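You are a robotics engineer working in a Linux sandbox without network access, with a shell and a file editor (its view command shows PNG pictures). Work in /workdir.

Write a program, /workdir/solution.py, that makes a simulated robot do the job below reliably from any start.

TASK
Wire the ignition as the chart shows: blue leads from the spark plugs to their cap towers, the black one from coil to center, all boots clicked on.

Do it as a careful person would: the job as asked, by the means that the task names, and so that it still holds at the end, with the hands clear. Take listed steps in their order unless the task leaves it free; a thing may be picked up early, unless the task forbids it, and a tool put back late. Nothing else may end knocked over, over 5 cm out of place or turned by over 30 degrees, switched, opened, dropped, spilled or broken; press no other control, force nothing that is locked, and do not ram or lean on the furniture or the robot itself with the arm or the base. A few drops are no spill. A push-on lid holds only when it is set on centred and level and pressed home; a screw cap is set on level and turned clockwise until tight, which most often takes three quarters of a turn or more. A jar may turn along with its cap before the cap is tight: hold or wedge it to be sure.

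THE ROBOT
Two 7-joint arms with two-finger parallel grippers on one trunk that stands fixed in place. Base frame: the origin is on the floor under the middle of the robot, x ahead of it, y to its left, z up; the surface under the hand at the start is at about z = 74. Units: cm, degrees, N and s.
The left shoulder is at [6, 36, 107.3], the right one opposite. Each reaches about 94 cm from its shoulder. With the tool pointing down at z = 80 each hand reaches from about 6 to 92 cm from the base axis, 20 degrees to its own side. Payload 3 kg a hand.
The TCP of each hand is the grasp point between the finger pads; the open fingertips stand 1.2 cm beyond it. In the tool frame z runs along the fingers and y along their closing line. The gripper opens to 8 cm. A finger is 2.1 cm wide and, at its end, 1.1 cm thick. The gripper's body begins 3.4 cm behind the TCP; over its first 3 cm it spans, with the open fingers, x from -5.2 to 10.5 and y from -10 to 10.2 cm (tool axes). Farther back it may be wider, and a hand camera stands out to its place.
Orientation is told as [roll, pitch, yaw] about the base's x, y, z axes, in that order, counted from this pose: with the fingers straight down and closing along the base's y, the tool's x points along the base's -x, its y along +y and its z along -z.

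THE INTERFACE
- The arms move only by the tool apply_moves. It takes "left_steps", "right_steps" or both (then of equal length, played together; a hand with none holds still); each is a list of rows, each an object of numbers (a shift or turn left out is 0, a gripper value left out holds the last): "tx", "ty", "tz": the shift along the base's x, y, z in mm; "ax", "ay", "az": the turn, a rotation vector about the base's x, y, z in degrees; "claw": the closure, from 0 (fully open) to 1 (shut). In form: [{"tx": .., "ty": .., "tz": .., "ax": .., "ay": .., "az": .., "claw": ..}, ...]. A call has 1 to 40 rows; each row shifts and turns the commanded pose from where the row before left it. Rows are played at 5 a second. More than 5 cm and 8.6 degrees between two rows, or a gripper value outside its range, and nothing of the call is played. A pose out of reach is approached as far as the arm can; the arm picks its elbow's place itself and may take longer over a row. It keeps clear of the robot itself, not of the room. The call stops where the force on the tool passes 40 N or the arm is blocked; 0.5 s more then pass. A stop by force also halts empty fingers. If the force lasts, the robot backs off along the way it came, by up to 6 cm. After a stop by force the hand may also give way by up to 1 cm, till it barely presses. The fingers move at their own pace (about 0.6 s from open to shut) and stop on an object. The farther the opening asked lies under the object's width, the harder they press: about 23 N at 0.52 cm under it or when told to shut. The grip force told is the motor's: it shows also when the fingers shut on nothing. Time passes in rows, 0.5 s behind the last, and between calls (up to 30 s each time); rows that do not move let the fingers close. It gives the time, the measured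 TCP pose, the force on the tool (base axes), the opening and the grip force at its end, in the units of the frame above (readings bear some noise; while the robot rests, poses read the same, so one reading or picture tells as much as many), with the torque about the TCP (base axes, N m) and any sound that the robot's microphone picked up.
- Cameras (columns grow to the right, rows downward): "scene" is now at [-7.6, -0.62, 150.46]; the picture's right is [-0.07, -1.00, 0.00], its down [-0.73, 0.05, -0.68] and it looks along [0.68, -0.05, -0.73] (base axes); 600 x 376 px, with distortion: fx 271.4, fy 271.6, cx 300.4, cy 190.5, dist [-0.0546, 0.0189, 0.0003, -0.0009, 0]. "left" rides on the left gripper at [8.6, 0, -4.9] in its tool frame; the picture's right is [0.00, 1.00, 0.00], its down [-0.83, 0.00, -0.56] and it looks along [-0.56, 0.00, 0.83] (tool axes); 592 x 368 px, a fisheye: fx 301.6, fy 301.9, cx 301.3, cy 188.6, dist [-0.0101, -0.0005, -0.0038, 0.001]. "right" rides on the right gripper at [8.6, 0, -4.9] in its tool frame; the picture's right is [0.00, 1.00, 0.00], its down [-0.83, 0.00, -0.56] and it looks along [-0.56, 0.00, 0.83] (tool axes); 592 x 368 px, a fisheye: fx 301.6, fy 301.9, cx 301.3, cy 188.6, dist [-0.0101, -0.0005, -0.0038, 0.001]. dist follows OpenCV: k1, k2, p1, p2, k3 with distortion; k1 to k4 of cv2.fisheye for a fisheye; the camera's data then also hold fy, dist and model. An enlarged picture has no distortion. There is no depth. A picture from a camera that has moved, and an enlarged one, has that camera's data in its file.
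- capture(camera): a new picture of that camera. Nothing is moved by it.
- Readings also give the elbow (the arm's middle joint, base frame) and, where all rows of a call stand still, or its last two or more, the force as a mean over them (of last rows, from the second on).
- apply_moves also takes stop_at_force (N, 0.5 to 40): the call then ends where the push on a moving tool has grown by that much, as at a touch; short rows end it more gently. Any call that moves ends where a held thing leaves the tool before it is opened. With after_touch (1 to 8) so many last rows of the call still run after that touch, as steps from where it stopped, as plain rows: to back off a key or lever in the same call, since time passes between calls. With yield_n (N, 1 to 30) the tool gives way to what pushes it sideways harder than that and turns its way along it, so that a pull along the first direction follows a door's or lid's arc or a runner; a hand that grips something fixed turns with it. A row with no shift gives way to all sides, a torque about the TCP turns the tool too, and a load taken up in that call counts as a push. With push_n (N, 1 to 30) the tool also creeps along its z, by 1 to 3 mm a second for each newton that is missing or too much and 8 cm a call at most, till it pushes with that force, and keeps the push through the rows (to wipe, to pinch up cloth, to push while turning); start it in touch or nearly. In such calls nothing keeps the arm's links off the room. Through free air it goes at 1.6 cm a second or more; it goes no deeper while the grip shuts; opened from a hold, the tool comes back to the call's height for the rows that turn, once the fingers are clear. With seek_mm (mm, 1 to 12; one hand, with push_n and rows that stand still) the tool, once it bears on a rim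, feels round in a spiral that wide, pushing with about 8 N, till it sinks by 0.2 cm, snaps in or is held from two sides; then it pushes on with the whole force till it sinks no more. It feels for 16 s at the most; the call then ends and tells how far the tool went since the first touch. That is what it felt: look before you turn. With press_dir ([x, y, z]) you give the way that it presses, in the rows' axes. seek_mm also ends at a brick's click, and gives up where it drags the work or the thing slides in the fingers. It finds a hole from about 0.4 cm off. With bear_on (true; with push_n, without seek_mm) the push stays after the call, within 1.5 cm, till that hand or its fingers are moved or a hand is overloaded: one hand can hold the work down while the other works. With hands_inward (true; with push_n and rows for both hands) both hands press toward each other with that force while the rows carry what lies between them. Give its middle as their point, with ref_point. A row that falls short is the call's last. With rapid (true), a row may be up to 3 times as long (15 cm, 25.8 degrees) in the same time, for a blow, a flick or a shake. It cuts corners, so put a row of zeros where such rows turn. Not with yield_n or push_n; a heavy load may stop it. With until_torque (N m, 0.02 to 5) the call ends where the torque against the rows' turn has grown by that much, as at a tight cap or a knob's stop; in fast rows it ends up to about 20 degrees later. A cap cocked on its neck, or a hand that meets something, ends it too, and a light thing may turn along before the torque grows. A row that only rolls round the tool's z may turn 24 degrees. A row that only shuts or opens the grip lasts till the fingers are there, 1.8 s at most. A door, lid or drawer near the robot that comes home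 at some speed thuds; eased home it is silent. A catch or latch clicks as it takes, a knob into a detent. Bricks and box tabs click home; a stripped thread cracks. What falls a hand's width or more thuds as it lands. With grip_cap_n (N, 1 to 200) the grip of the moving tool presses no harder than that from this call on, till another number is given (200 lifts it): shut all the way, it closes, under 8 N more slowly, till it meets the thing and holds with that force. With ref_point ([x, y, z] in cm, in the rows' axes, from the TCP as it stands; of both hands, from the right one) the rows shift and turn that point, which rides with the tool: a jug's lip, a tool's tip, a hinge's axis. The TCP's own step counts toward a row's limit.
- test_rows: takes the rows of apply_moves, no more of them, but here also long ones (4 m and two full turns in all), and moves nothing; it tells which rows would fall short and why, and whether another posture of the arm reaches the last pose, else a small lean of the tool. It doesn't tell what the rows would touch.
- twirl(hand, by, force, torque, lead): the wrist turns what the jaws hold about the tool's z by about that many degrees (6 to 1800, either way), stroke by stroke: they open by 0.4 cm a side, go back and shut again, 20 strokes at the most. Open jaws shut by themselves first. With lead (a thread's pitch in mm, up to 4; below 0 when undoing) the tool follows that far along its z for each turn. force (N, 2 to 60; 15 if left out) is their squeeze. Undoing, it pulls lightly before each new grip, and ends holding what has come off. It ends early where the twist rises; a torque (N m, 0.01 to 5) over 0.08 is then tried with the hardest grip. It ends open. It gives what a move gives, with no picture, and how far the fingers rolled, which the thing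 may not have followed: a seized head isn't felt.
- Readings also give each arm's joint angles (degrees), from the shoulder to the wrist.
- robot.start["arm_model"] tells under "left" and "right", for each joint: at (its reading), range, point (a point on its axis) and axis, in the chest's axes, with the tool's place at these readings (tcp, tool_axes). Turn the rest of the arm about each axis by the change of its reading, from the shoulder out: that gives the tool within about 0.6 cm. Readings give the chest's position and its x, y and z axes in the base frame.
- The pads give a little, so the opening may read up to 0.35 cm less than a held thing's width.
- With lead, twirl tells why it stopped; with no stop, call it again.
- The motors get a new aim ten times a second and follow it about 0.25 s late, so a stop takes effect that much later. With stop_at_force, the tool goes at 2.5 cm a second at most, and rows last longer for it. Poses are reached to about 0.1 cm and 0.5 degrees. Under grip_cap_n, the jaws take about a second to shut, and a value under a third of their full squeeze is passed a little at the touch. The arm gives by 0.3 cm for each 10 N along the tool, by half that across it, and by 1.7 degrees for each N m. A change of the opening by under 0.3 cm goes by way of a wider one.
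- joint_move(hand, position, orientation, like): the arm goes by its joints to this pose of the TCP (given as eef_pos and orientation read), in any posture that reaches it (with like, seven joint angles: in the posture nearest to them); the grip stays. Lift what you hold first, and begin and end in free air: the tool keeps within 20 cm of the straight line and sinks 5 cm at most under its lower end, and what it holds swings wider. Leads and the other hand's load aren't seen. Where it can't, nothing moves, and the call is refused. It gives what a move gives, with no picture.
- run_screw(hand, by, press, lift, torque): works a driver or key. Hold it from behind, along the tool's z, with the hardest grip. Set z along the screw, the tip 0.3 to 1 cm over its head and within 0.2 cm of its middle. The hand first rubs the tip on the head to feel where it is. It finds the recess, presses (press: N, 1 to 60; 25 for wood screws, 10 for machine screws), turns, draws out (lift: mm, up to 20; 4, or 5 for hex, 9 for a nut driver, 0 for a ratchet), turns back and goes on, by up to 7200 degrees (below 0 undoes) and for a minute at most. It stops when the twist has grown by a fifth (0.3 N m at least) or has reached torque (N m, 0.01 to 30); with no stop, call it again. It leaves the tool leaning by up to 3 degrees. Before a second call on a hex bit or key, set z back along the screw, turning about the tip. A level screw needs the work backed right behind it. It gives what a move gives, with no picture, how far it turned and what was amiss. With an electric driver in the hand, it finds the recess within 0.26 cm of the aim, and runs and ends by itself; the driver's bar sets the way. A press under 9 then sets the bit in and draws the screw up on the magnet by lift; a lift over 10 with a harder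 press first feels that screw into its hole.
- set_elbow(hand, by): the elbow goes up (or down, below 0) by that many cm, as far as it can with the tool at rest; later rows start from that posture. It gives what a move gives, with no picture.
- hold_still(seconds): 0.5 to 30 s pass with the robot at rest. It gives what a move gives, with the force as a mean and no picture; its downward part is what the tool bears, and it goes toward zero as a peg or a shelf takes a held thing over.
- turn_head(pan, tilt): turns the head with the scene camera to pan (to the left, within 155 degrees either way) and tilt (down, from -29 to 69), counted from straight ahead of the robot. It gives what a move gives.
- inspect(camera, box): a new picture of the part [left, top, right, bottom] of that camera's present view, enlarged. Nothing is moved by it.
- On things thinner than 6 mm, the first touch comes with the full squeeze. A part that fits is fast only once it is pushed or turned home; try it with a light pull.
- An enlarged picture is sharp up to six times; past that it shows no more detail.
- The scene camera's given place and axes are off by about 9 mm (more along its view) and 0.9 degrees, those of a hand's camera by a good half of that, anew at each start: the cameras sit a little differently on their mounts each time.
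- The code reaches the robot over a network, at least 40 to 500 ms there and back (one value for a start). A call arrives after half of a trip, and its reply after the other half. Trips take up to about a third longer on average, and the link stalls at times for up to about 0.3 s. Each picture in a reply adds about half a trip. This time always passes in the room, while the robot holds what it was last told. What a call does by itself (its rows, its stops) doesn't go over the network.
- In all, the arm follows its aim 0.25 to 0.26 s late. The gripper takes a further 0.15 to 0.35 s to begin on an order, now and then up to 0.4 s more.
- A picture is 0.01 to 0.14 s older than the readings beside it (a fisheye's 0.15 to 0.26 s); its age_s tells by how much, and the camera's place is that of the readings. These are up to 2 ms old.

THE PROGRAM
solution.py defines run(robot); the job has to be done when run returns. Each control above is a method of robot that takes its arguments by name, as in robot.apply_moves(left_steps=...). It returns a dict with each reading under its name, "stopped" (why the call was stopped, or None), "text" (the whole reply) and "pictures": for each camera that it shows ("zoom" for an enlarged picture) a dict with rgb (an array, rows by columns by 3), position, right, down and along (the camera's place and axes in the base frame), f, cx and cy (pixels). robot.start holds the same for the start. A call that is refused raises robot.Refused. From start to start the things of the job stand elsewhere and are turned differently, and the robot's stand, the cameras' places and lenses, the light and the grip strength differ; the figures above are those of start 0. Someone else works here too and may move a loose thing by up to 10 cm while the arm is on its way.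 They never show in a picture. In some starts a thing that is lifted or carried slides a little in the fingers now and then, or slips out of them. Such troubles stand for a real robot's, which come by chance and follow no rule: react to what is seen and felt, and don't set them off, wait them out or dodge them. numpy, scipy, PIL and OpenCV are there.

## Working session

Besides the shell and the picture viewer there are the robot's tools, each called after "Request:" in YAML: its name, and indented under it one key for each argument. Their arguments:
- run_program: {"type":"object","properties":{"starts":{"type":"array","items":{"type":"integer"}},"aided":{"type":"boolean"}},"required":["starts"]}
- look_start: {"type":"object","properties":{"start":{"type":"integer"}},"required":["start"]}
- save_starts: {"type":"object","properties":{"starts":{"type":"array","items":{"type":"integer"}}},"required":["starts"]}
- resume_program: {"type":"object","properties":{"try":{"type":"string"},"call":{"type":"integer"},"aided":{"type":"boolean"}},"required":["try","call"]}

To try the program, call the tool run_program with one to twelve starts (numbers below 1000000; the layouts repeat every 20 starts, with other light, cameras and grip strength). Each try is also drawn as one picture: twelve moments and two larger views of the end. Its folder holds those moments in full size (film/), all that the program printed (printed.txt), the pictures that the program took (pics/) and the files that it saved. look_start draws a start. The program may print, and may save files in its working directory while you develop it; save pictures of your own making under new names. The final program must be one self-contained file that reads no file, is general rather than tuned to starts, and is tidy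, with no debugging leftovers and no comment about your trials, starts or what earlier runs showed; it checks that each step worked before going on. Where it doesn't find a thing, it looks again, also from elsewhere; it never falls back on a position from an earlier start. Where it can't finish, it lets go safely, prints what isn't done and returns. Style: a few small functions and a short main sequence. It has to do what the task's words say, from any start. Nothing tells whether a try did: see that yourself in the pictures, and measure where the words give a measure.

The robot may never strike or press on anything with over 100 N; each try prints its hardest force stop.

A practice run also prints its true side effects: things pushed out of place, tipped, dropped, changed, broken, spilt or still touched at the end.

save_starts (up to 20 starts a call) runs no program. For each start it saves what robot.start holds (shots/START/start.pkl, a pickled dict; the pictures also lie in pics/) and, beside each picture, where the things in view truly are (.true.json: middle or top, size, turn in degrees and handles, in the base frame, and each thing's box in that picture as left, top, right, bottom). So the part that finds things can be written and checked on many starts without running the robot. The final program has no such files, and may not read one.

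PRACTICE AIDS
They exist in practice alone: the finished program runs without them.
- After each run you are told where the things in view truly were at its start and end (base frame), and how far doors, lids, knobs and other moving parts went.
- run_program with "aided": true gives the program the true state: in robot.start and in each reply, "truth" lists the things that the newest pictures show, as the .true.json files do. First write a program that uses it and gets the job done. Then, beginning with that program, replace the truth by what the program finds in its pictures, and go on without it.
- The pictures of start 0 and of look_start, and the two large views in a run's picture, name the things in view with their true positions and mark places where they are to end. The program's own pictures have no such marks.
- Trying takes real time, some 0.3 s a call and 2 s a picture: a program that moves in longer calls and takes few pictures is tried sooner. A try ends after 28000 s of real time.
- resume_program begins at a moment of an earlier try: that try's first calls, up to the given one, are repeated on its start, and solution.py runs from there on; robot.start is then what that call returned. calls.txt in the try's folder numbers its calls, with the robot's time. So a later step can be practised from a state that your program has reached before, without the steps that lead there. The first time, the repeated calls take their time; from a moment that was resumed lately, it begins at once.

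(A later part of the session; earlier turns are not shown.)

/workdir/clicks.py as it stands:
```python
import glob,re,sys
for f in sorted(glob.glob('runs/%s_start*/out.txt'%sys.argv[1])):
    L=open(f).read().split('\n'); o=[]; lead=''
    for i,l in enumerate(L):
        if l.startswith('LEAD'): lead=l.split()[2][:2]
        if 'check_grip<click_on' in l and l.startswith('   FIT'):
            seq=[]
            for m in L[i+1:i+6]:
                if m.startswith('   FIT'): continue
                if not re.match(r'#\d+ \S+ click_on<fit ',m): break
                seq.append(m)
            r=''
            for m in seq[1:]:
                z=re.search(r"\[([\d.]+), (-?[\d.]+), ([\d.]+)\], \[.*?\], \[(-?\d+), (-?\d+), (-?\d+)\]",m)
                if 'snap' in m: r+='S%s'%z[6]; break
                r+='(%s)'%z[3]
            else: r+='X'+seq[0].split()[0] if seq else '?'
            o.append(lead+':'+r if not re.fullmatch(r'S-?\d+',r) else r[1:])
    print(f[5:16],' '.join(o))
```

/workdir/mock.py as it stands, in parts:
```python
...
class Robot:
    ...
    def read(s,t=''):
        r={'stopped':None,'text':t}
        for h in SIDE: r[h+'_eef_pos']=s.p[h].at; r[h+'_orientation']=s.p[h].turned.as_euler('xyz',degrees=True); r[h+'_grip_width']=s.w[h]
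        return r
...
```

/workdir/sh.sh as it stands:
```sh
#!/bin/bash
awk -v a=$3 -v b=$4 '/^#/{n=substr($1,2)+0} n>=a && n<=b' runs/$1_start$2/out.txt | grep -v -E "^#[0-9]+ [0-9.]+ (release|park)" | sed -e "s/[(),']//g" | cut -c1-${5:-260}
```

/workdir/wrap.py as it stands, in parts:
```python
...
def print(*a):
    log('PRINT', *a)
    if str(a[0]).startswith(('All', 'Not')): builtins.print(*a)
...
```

Request:
run_program:
  starts: [22,23,26,29,32,33,34,35,36,37]

```text
start 22: the program ran to its end; ended at 989 s after 499 calls; force stops 0; side effects: none; picture: runs/026_start22/film.png
truly, at the start (base frame, cm): blue spark lead middle [64.0, 16.5, 75.6]; blue lead boot middle [80.4, 16.5, 76.3], turned -180.0 degrees; blue lead boot middle [47.6, 16.5, 76.3], turned 0.0 degrees; blue spark lead middle [64.0, 21.3, 75.6]; blue lead boot middle [80.4, 21.3, 76.3], turned -180.0 degrees; blue lead boot middle [47.6, 21.3, 76.3], turned 0.0 degrees; blue spark lead middle [64.0, 26.1, 75.6]; blue lead boot middle [80.4, 26.1, 76.3], turned -180.0 degrees; blue lead boot middle [47.6, 26.1, 76.3], turned 0.0 degrees; blue spark lead middle [64.0, 30.9, 75.6]; blue lead boot middle [80.4, 30.9, 76.3], turned -180.0 degrees; blue lead boot middle [47.6, 30.9, 76.3], turned 0.0 degrees; blue spark lead middle [64.0, -33.8, 75.6]; blue lead boot middle [80.4, -33.8, 76.3], turned -180.0 degrees; blue lead boot middle [47.6, -33.8, 76.3], turned 0.0 degrees; blue spark lead middle [64.0, -38.6, 75.6]
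truly, at the end (base frame, cm): blue spark lead middle [64.0, -8.6, 85.2]; blue lead boot middle [56.0, 1.6, 82.0], turned -24.0 degrees; blue lead boot middle [69.3, -10.7, 87.1], turned -105.0 degrees; blue spark lead middle [63.7, -0.6, 83.8]; blue lead boot middle [69.3, 0.6, 87.1], turned 105.0 degrees; blue lead boot middle [56.0, -11.6, 81.9], turned 30.0 degrees; blue spark lead middle [69.1, -16.9, 85.3]; blue lead boot middle [56.1, -16.4, 81.9], turned 8.0 degrees; blue lead boot middle [74.0, -8.1, 87.1], turned -79.0 degrees; blue spark lead middle [67.6, 3.3, 84.0]; blue lead boot middle [73.8, -1.9, 87.1], turned 96.0 degrees; blue lead boot middle [56.1, -2.5, 81.9], turned 20.0 degrees; blue spark lead middle [61.2, -13.1, 85.0]; blue lead boot middle [65.0, -8.1, 87.1], turned -107.0 degrees; blue lead boot middle [56.0, -7.5, 82.0], turned -23.0 degrees; blue spark lead middle [65.4, 7.7, 85.2]
All seven leads are clicked on.

start 23: the program ran to its end; ended at 1072 s after 505 calls; force stops 0; side effects: none; picture: runs/026_start23/film.png
truly, at the start (base frame, cm): blue spark lead middle [64.0, 16.5, 75.6]; blue lead boot middle [80.4, 16.5, 76.3], turned 180.0 degrees; blue lead boot middle [47.6, 16.5, 76.3], turned 0.0 degrees; blue spark lead middle [64.0, 21.3, 75.6]; blue lead boot middle [80.4, 21.3, 76.3], turned 180.0 degrees; blue lead boot middle [47.6, 21.3, 76.3], turned 0.0 degrees; blue spark lead middle [64.0, 26.1, 75.6]; blue lead boot middle [80.4, 26.1, 76.3], turned 180.0 degrees; blue lead boot middle [47.6, 26.1, 76.3], turned 0.0 degrees; blue spark lead middle [64.0, 30.9, 75.6]; blue lead boot middle [80.4, 30.9, 76.3], turned 180.0 degrees; blue lead boot middle [47.6, 30.9, 76.3], turned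 0.0 degrees; blue spark lead middle [64.0, -33.8, 75.6]; blue lead boot middle [80.4, -33.8, 76.3], turned 180.0 degrees; blue lead boot middle [47.6, -33.8, 76.3], turned 0.0 degrees; blue spark lead middle [64.0, -38.6, 75.6]
truly, at the end (base frame, cm): blue spark lead middle [63.4, -9.0, 84.0]; blue lead boot middle [56.0, 1.6, 82.0], turned -25.0 degrees; blue lead boot middle [69.3, -10.7, 87.1], turned -104.0 degrees; blue spark lead middle [63.2, -0.3, 83.6]; blue lead boot middle [69.3, 0.6, 87.1], turned 105.0 degrees; blue lead boot middle [56.0, -11.5, 81.9], turned 36.0 degrees; blue spark lead middle [69.0, -17.0, 85.0]; blue lead boot middle [56.1, -16.4, 81.9], turned 9.0 degrees; blue lead boot middle [73.9, -8.1, 87.1], turned -79.0 degrees; blue spark lead middle [67.2, 3.7, 83.3]; blue lead boot middle [73.8, -1.9, 87.1], turned 101.0 degrees; blue lead boot middle [56.1, -2.5, 81.9], turned 22.0 degrees; blue spark lead middle [62.0, -13.8, 84.7]; blue lead boot middle [65.0, -8.1, 87.1], turned -104.0 degrees; blue lead boot middle [56.0, -7.5, 82.0], turned -22.0 degrees; blue spark lead middle [65.0, 8.1, 85.8]
All seven leads are clicked on.

start 26: the program ran to its end; ended at 1025 s after 550 calls; force stops 0; side effects: none; picture: runs/026_start26/film.png
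truly, at the start (base frame, cm): blue spark lead middle [64.0, 16.5, 75.6]; blue lead boot middle [80.4, 16.5, 76.3], turned 180.0 degrees; blue lead boot middle [47.6, 16.5, 76.3], turned 0.0 degrees; blue spark lead middle [64.0, 21.3, 75.6]; blue lead boot middle [80.4, 21.3, 76.3], turned 180.0 degrees; blue lead boot middle [47.6, 21.3, 76.3], turned 0.0 degrees; blue spark lead middle [64.0, 26.1, 75.6]; blue lead boot middle [80.4, 26.1, 76.3], turned 180.0 degrees; blue lead boot middle [47.6, 26.1, 76.3], turned 0.0 degrees; blue spark lead middle [64.0, 30.9, 75.6]; blue lead boot middle [80.4, 30.9, 76.3], turned 180.0 degrees; blue lead boot middle [47.6, 30.9, 76.3], turned 0.0 degrees; blue spark lead middle [64.0, -33.8, 75.6]; blue lead boot middle [80.4, -33.8, 76.3], turned 180.0 degrees; blue lead boot middle [47.6, -33.8, 76.3], turned 0.0 degrees; blue spark lead middle [64.0, -38.6, 75.6]
truly, at the end (base frame, cm): blue spark lead middle [64.0, -8.9, 85.0]; blue lead boot middle [56.0, 1.6, 82.0], turned -25.0 degrees; blue lead boot middle [69.3, -10.6, 87.1], turned -105.0 degrees; blue spark lead middle [63.3, 0.0, 83.6]; blue lead boot middle [69.3, 0.6, 87.1], turned 105.0 degrees; blue lead boot middle [56.0, -11.5, 81.9], turned 37.0 degrees; blue spark lead middle [69.1, -16.6, 84.9]; blue lead boot middle [56.1, -16.4, 81.9], turned 9.0 degrees; blue lead boot middle [74.0, -8.1, 87.1], turned -79.0 degrees; blue spark lead middle [67.4, 3.9, 83.5]; blue lead boot middle [73.8, -1.9, 87.1], turned 96.0 degrees; blue lead boot middle [56.1, -2.4, 81.9], turned 25.0 degrees; blue spark lead middle [63.2, -14.2, 84.3]; blue lead boot middle [56.0, -7.5, 82.0], turned -21.0 degrees; blue lead boot middle [65.0, -8.1, 87.1], turned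 -103.0 degrees; blue spark lead middle [63.1, 7.8, 86.4]
All seven leads are clicked on.

start 29: the program ran to its end; ended at 935 s after 505 calls; force stops 0; side effects: none; picture: runs/026_start29/film.png
truly, at the start (base frame, cm): blue spark lead middle [64.0, 16.5, 75.6]; blue lead boot middle [80.4, 16.5, 76.3], turned 180.0 degrees; blue lead boot middle [47.6, 16.5, 76.3], turned 0.0 degrees; blue spark lead middle [64.0, 21.3, 75.6]; blue lead boot middle [80.4, 21.3, 76.3], turned 180.0 degrees; blue lead boot middle [47.6, 21.3, 76.3], turned 0.0 degrees; blue spark lead middle [64.0, 26.1, 75.6]; blue lead boot middle [80.4, 26.1, 76.3], turned 180.0 degrees; blue lead boot middle [47.6, 26.1, 76.3], turned 0.0 degrees; blue spark lead middle [64.0, 30.9, 75.6]; blue lead boot middle [80.4, 30.9, 76.3], turned 180.0 degrees; blue lead boot middle [47.6, 30.9, 76.3], turned 0.0 degrees; blue spark lead middle [64.0, -33.8, 75.6]; blue lead boot middle [80.4, -33.8, 76.3], turned 180.0 degrees; blue lead boot middle [47.6, -33.8, 76.3], turned 0.0 degrees; blue spark lead middle [64.0, -38.6, 75.6]
truly, at the end (base frame, cm): blue spark lead middle [63.4, -9.1, 84.2]; blue lead boot middle [56.0, 1.6, 82.0], turned -28.0 degrees; blue lead boot middle [69.4, -10.6, 87.2], turned -104.0 degrees; blue spark lead middle [63.3, -0.5, 83.8]; blue lead boot middle [69.3, 0.6, 87.1], turned 106.0 degrees; blue lead boot middle [56.0, -11.5, 81.9], turned 34.0 degrees; blue spark lead middle [69.2, -16.7, 85.1]; blue lead boot middle [56.1, -16.4, 81.9], turned 8.0 degrees; blue lead boot middle [73.9, -8.1, 87.1], turned -79.0 degrees; blue spark lead middle [67.3, 3.7, 83.7]; blue lead boot middle [73.8, -1.9, 87.1], turned 97.0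 degrees; blue lead boot middle [56.1, -2.5, 81.9], turned 22.0 degrees; blue spark lead middle [62.0, -13.7, 84.8]; blue lead boot middle [65.0, -8.1, 87.1], turned -105.0 degrees; blue lead boot middle [56.0, -7.5, 82.0], turned -20.0 degrees; blue spark lead middle [65.6, 7.6, 84.6]
All seven leads are clicked on.

start 32: the program ran to its end; ended at 933 s after 505 calls; force stops 0; side effects: none; picture: runs/026_start32/film.png
truly, at the start (base frame, cm): blue spark lead middle [64.0, 16.5, 75.6]; blue lead boot middle [80.4, 16.5, 76.3], turned -180.0 degrees; blue lead boot middle [47.6, 16.5, 76.3], turned 0.0 degrees; blue spark lead middle [64.0, 21.3, 75.6]; blue lead boot middle [80.4, 21.3, 76.3], turned -180.0 degrees; blue lead boot middle [47.6, 21.3, 76.3], turned 0.0 degrees; blue spark lead middle [64.0, 26.1, 75.6]; blue lead boot middle [80.4, 26.1, 76.3], turned -180.0 degrees; blue lead boot middle [47.6, 26.1, 76.3], turned 0.0 degrees; blue spark lead middle [64.0, 30.9, 75.6]; blue lead boot middle [80.4, 30.9, 76.3], turned -180.0 degrees; blue lead boot middle [47.6, 30.9, 76.3], turned 0.0 degrees; blue spark lead middle [64.0, -33.8, 75.6]; blue lead boot middle [80.4, -33.8, 76.3], turned -180.0 degrees; blue lead boot middle [47.6, -33.8, 76.3], turned 0.0 degrees; blue spark lead middle [64.0, -38.6, 75.6]
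truly, at the end (base frame, cm): blue spark lead middle [63.4, -8.9, 84.2]; blue lead boot middle [56.0, 1.6, 82.0], turned -23.0 degrees; blue lead boot middle [69.3, -10.6, 87.1], turned -105.0 degrees; blue spark lead middle [63.2, -0.4, 83.6]; blue lead boot middle [69.3, 0.7, 87.2], turned 104.0 degrees; blue lead boot middle [56.0, -11.5, 81.9], turned 34.0 degrees; blue spark lead middle [69.0, -17.1, 85.0]; blue lead boot middle [56.1, -16.4, 81.9], turned 9.0 degrees; blue lead boot middle [73.9, -8.1, 87.1], turned -80.0 degrees; blue spark lead middle [67.4, 3.4, 83.7]; blue lead boot middle [73.8, -1.9, 87.1], turned 98.0 degrees; blue lead boot middle [56.1, -2.5, 81.9], turned 19.0 degrees; blue spark lead middle [62.7, -14.0, 84.5]; blue lead boot middle [65.0, -8.1, 87.1], turned -104.0 degrees; blue lead boot middle [56.0, -7.5, 82.0], turned -22.0 degrees; blue spark lead middle [65.5, 7.8, 84.6]
All seven leads are clicked on.

start 33: the program ran to its end; ended at 1001 s after 506 calls; force stops 0; side effects: none; picture: runs/026_start33/film.png
truly, at the start (base frame, cm): blue spark lead middle [64.0, 16.5, 75.6]; blue lead boot middle [80.4, 16.5, 76.3], turned -180.0 degrees; blue lead boot middle [47.6, 16.5, 76.3], turned 0.0 degrees; blue spark lead middle [64.0, 21.3, 75.6]; blue lead boot middle [80.4, 21.3, 76.3], turned -180.0 degrees; blue lead boot middle [47.6, 21.3, 76.3], turned 0.0 degrees; blue spark lead middle [64.0, 26.1, 75.6]; blue lead boot middle [80.4, 26.1, 76.3], turned -180.0 degrees; blue lead boot middle [47.6, 26.1, 76.3], turned 0.0 degrees; blue spark lead middle [64.0, 30.9, 75.6]; blue lead boot middle [80.4, 30.9, 76.3], turned -180.0 degrees; blue lead boot middle [47.6, 30.9, 76.3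], turned 0.0 degrees; blue spark lead middle [64.0, -33.8, 75.6]; blue lead boot middle [80.4, -33.8, 76.3], turned -180.0 degrees; blue lead boot middle [47.6, -33.8, 76.3], turned 0.0 degrees; blue spark lead middle [64.0, -38.6, 75.6]
truly, at the end (base frame, cm): blue spark lead middle [63.8, -8.4, 85.3]; blue lead boot middle [56.0, 1.7, 82.0], turned -23.0 degrees; blue lead boot middle [69.3, -10.6, 87.1], turned -106.0 degrees; blue spark lead middle [63.3, -0.4, 83.7]; blue lead boot middle [69.3, 0.6, 87.1], turned 105.0 degrees; blue lead boot middle [56.0, -11.6, 82.0], turned 32.0 degrees; blue spark lead middle [69.1, -17.1, 85.0]; blue lead boot middle [56.1, -16.4, 81.9], turned 8.0 degrees; blue lead boot middle [73.9, -8.1, 87.1], turned -80.0 degrees; blue spark lead middle [67.4, 3.8, 83.1]; blue lead boot middle [73.8, -1.8, 87.1], turned 98.0 degrees; blue lead boot middle [56.1, -2.4, 81.9], turned 23.0 degrees; blue spark lead middle [62.7, -13.9, 84.6]; blue lead boot middle [65.0, -8.0, 87.2], turned -104.0 degrees; blue lead boot middle [56.0, -7.5, 82.0], turned -21.0 degrees; blue spark lead middle [65.5, 7.7, 84.4]
All seven leads are clicked on.

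start 34: the program ran to its end; ended at 1030 s after 498 calls; force stops 0; side effects: none; picture: runs/026_start34/film.png
truly, at the start (base frame, cm): blue spark lead middle [64.0, 16.5, 75.6]; blue lead boot middle [80.4, 16.5, 76.3], turned 180.0 degrees; blue lead boot middle [47.6, 16.5, 76.3], turned 0.0 degrees; blue spark lead middle [64.0, 21.3, 75.6]; blue lead boot middle [80.4, 21.3, 76.3], turned 180.0 degrees; blue lead boot middle [47.6, 21.3, 76.3], turned 0.0 degrees; blue spark lead middle [64.0, 26.1, 75.6]; blue lead boot middle [80.4, 26.1, 76.3], turned 180.0 degrees; blue lead boot middle [47.6, 26.1, 76.3], turned 0.0 degrees; blue spark lead middle [64.0, 30.9, 75.6]; blue lead boot middle [80.4, 30.9, 76.3], turned 180.0 degrees; blue lead boot middle [47.6, 30.9, 76.3], turned 0.0 degrees; blue spark lead middle [64.0, -33.8, 75.6]; blue lead boot middle [80.4, -33.8, 76.3], turned 180.0 degrees; blue lead boot middle [47.6, -33.8, 76.3], turned 0.0 degrees; blue spark lead middle [64.0, -38.6, 75.6]
truly, at the end (base frame, cm): blue spark lead middle [64.0, -8.2, 85.2]; blue lead boot middle [56.0, 1.7, 82.0], turned -17.0 degrees; blue lead boot middle [69.3, -10.6, 87.1], turned -106.0 degrees; blue spark lead middle [63.1, -0.4, 83.7]; blue lead boot middle [69.3, 0.6, 87.1], turned 105.0 degrees; blue lead boot middle [56.0, -11.5, 81.9], turned 34.0 degrees; blue spark lead middle [69.1, -16.7, 85.1]; blue lead boot middle [56.1, -16.4, 81.9], turned 10.0 degrees; blue lead boot middle [73.9, -8.1, 87.1], turned -80.0 degrees; blue spark lead middle [67.2, 3.7, 83.6]; blue lead boot middle [73.8, -1.9, 87.1], turned 99.0 degrees; blue lead boot middle [56.1, -2.4, 81.9], turned 21.0 degrees; blue spark lead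 middle [62.3, -13.8, 84.6]; blue lead boot middle [65.0, -8.1, 87.2], turned -103.0 degrees; blue lead boot middle [56.0, -7.5, 82.0], turned -19.0 degrees; blue spark lead middle [62.5, 7.3, 86.8]
All seven leads are clicked on.

start 35: the program ran to its end; ended at 977 s after 505 calls; force stops 0; side effects: none; picture: runs/026_start35/film.png
truly, at the start (base frame, cm): blue spark lead middle [64.0, 16.5, 75.6]; blue lead boot middle [80.4, 16.5, 76.3], turned 180.0 degrees; blue lead boot middle [47.6, 16.5, 76.3], turned 0.0 degrees; blue spark lead middle [64.0, 21.3, 75.6]; blue lead boot middle [80.4, 21.3, 76.3], turned 180.0 degrees; blue lead boot middle [47.6, 21.3, 76.3], turned 0.0 degrees; blue spark lead middle [64.0, 26.1, 75.6]; blue lead boot middle [80.4, 26.1, 76.3], turned 180.0 degrees; blue lead boot middle [47.6, 26.1, 76.3], turned 0.0 degrees; blue spark lead middle [64.0, 30.9, 75.6]; blue lead boot middle [80.4, 30.9, 76.3], turned 180.0 degrees; blue lead boot middle [47.6, 30.9, 76.3], turned 0.0 degrees; blue spark lead middle [64.0, -33.8, 75.6]; blue lead boot middle [80.4, -33.8, 76.3], turned 180.0 degrees; blue lead boot middle [47.6, -33.8, 76.3], turned 0.0 degrees; blue spark lead middle [64.0, -38.6, 75.6]
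truly, at the end (base frame, cm): blue spark lead middle [63.6, -8.7, 84.2]; blue lead boot middle [56.0, 1.7, 82.0], turned -22.0 degrees; blue lead boot middle [69.3, -10.6, 87.1], turned -105.0 degrees; blue spark lead middle [63.2, -0.3, 83.7]; blue lead boot middle [69.3, 0.6, 87.1], turned 105.0 degrees; blue lead boot middle [56.0, -11.5, 82.0], turned 36.0 degrees; blue spark lead middle [69.0, -17.1, 85.0]; blue lead boot middle [56.1, -16.4, 81.9], turned 9.0 degrees; blue lead boot middle [73.9, -8.1, 87.1], turned -80.0 degrees; blue spark lead middle [67.3, 3.6, 83.3]; blue lead boot middle [73.8, -1.9, 87.2], turned 100.0 degrees; blue lead boot middle [56.1, -2.5, 81.9], turned 20.0 degrees; blue spark lead middle [62.2, -14.0, 84.7]; blue lead boot middle [65.0, -8.1, 87.1], turned -104.0 degrees; blue lead boot middle [56.0, -7.5, 82.0], turned -23.0 degrees; blue spark lead middle [65.4, 7.7, 84.8]
All seven leads are clicked on.

start 36: the program ran to its end; ended at 969 s after 506 calls; force stops 0; side effects: none; picture: runs/026_start36/film.png
truly, at the start (base frame, cm): blue spark lead middle [64.0, 16.5, 75.6]; blue lead boot middle [80.4, 16.5, 76.3], turned 180.0 degrees; blue lead boot middle [47.6, 16.5, 76.3], turned 0.0 degrees; blue spark lead middle [64.0, 21.3, 75.6]; blue lead boot middle [80.4, 21.3, 76.3], turned 180.0 degrees; blue lead boot middle [47.6, 21.3, 76.3], turned 0.0 degrees; blue spark lead middle [64.0, 26.1, 75.6]; blue lead boot middle [80.4, 26.1, 76.3], turned 180.0 degrees; blue lead boot middle [47.6, 26.1, 76.3], turned 0.0 degrees; blue spark lead middle [64.0, 30.9, 75.6]; blue lead boot middle [80.4, 30.9, 76.3], turned 180.0 degrees; blue lead boot middle [47.6, 30.9, 76.3], turned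 0.0 degrees; blue spark lead middle [64.0, -33.8, 75.6]; blue lead boot middle [80.4, -33.8, 76.3], turned 180.0 degrees; blue lead boot middle [47.6, -33.8, 76.3], turned 0.0 degrees; blue spark lead middle [64.0, -38.6, 75.6]
truly, at the end (base frame, cm): blue spark lead middle [63.3, -9.3, 84.0]; blue lead boot middle [56.0, 1.6, 82.0], turned -27.0 degrees; blue lead boot middle [69.4, -10.6, 87.1], turned -104.0 degrees; blue spark lead middle [63.2, -0.3, 83.7]; blue lead boot middle [69.3, 0.6, 87.1], turned 104.0 degrees; blue lead boot middle [56.0, -11.5, 81.9], turned 34.0 degrees; blue spark lead middle [69.1, -16.7, 85.1]; blue lead boot middle [56.1, -16.4, 81.9], turned 9.0 degrees; blue lead boot middle [73.9, -8.1, 87.1], turned -81.0 degrees; blue spark lead middle [67.3, 3.4, 83.8]; blue lead boot middle [73.8, -1.9, 87.1], turned 98.0 degrees; blue lead boot middle [56.1, -2.5, 81.9], turned 19.0 degrees; blue spark lead middle [62.6, -14.2, 84.3]; blue lead boot middle [65.0, -8.1, 87.1], turned -105.0 degrees; blue lead boot middle [56.0, -7.5, 82.0], turned -23.0 degrees; blue spark lead middle [65.4, 7.7, 84.7]
All seven leads are clicked on.

start 37: the program ran to its end; ended at 1133 s after 505 calls; force stops 0; side effects: none; picture: runs/026_start37/film.png
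truly, at the start (base frame, cm): blue spark lead middle [64.0, 16.5, 75.6]; blue lead boot middle [80.4, 16.5, 76.3], turned 180.0 degrees; blue lead boot middle [47.6, 16.5, 76.3], turned 0.0 degrees; blue spark lead middle [64.0, 21.3, 75.6]; blue lead boot middle [80.4, 21.3, 76.3], turned 180.0 degrees; blue lead boot middle [47.6, 21.3, 76.3], turned 0.0 degrees; blue spark lead middle [64.0, 26.1, 75.6]; blue lead boot middle [80.4, 26.1, 76.3], turned 180.0 degrees; blue lead boot middle [47.6, 26.1, 76.3], turned 0.0 degrees; blue spark lead middle [64.0, 30.9, 75.6]; blue lead boot middle [80.4, 30.9, 76.3], turned 180.0 degrees; blue lead boot middle [47.6, 30.9, 76.3], turned 0.0 degrees; blue spark lead middle [64.0, -33.8, 75.6]; blue lead boot middle [80.4, -33.8, 76.3], turned 180.0 degrees; blue lead boot middle [47.6, -33.8, 76.3], turned 0.0 degrees; blue spark lead middle [64.0, -38.6, 75.6]
truly, at the end (base frame, cm): blue spark lead middle [63.4, -9.3, 84.1]; blue lead boot middle [56.0, 1.6, 82.0], turned -29.0 degrees; blue lead boot middle [69.4, -10.6, 87.1], turned -104.0 degrees; blue spark lead middle [63.3, -0.3, 83.8]; blue lead boot middle [69.3, 0.6, 87.1], turned 104.0 degrees; blue lead boot middle [56.0, -11.5, 81.9], turned 35.0 degrees; blue spark lead middle [69.1, -17.1, 85.1]; blue lead boot middle [56.1, -16.4, 81.9], turned 8.0 degrees; blue lead boot middle [73.9, -8.1, 87.1], turned -79.0 degrees; blue spark lead middle [67.2, 3.7, 83.7]; blue lead boot middle [73.7, -1.9, 87.2], turned 100.0 degrees; blue lead boot middle [56.1, -2.4, 81.9], turned 23.0 degrees; blue spark lead middle [61.5, -13.4, 85.0]; blue lead boot middle [65.0, -8.1, 87.1], turned -105.0 degrees; blue lead boot middle [56.0, -7.5, 82.0], turned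 -21.0 degrees; blue spark lead middle [63.3, 7.7, 86.8]
All seven leads are clicked on.
```

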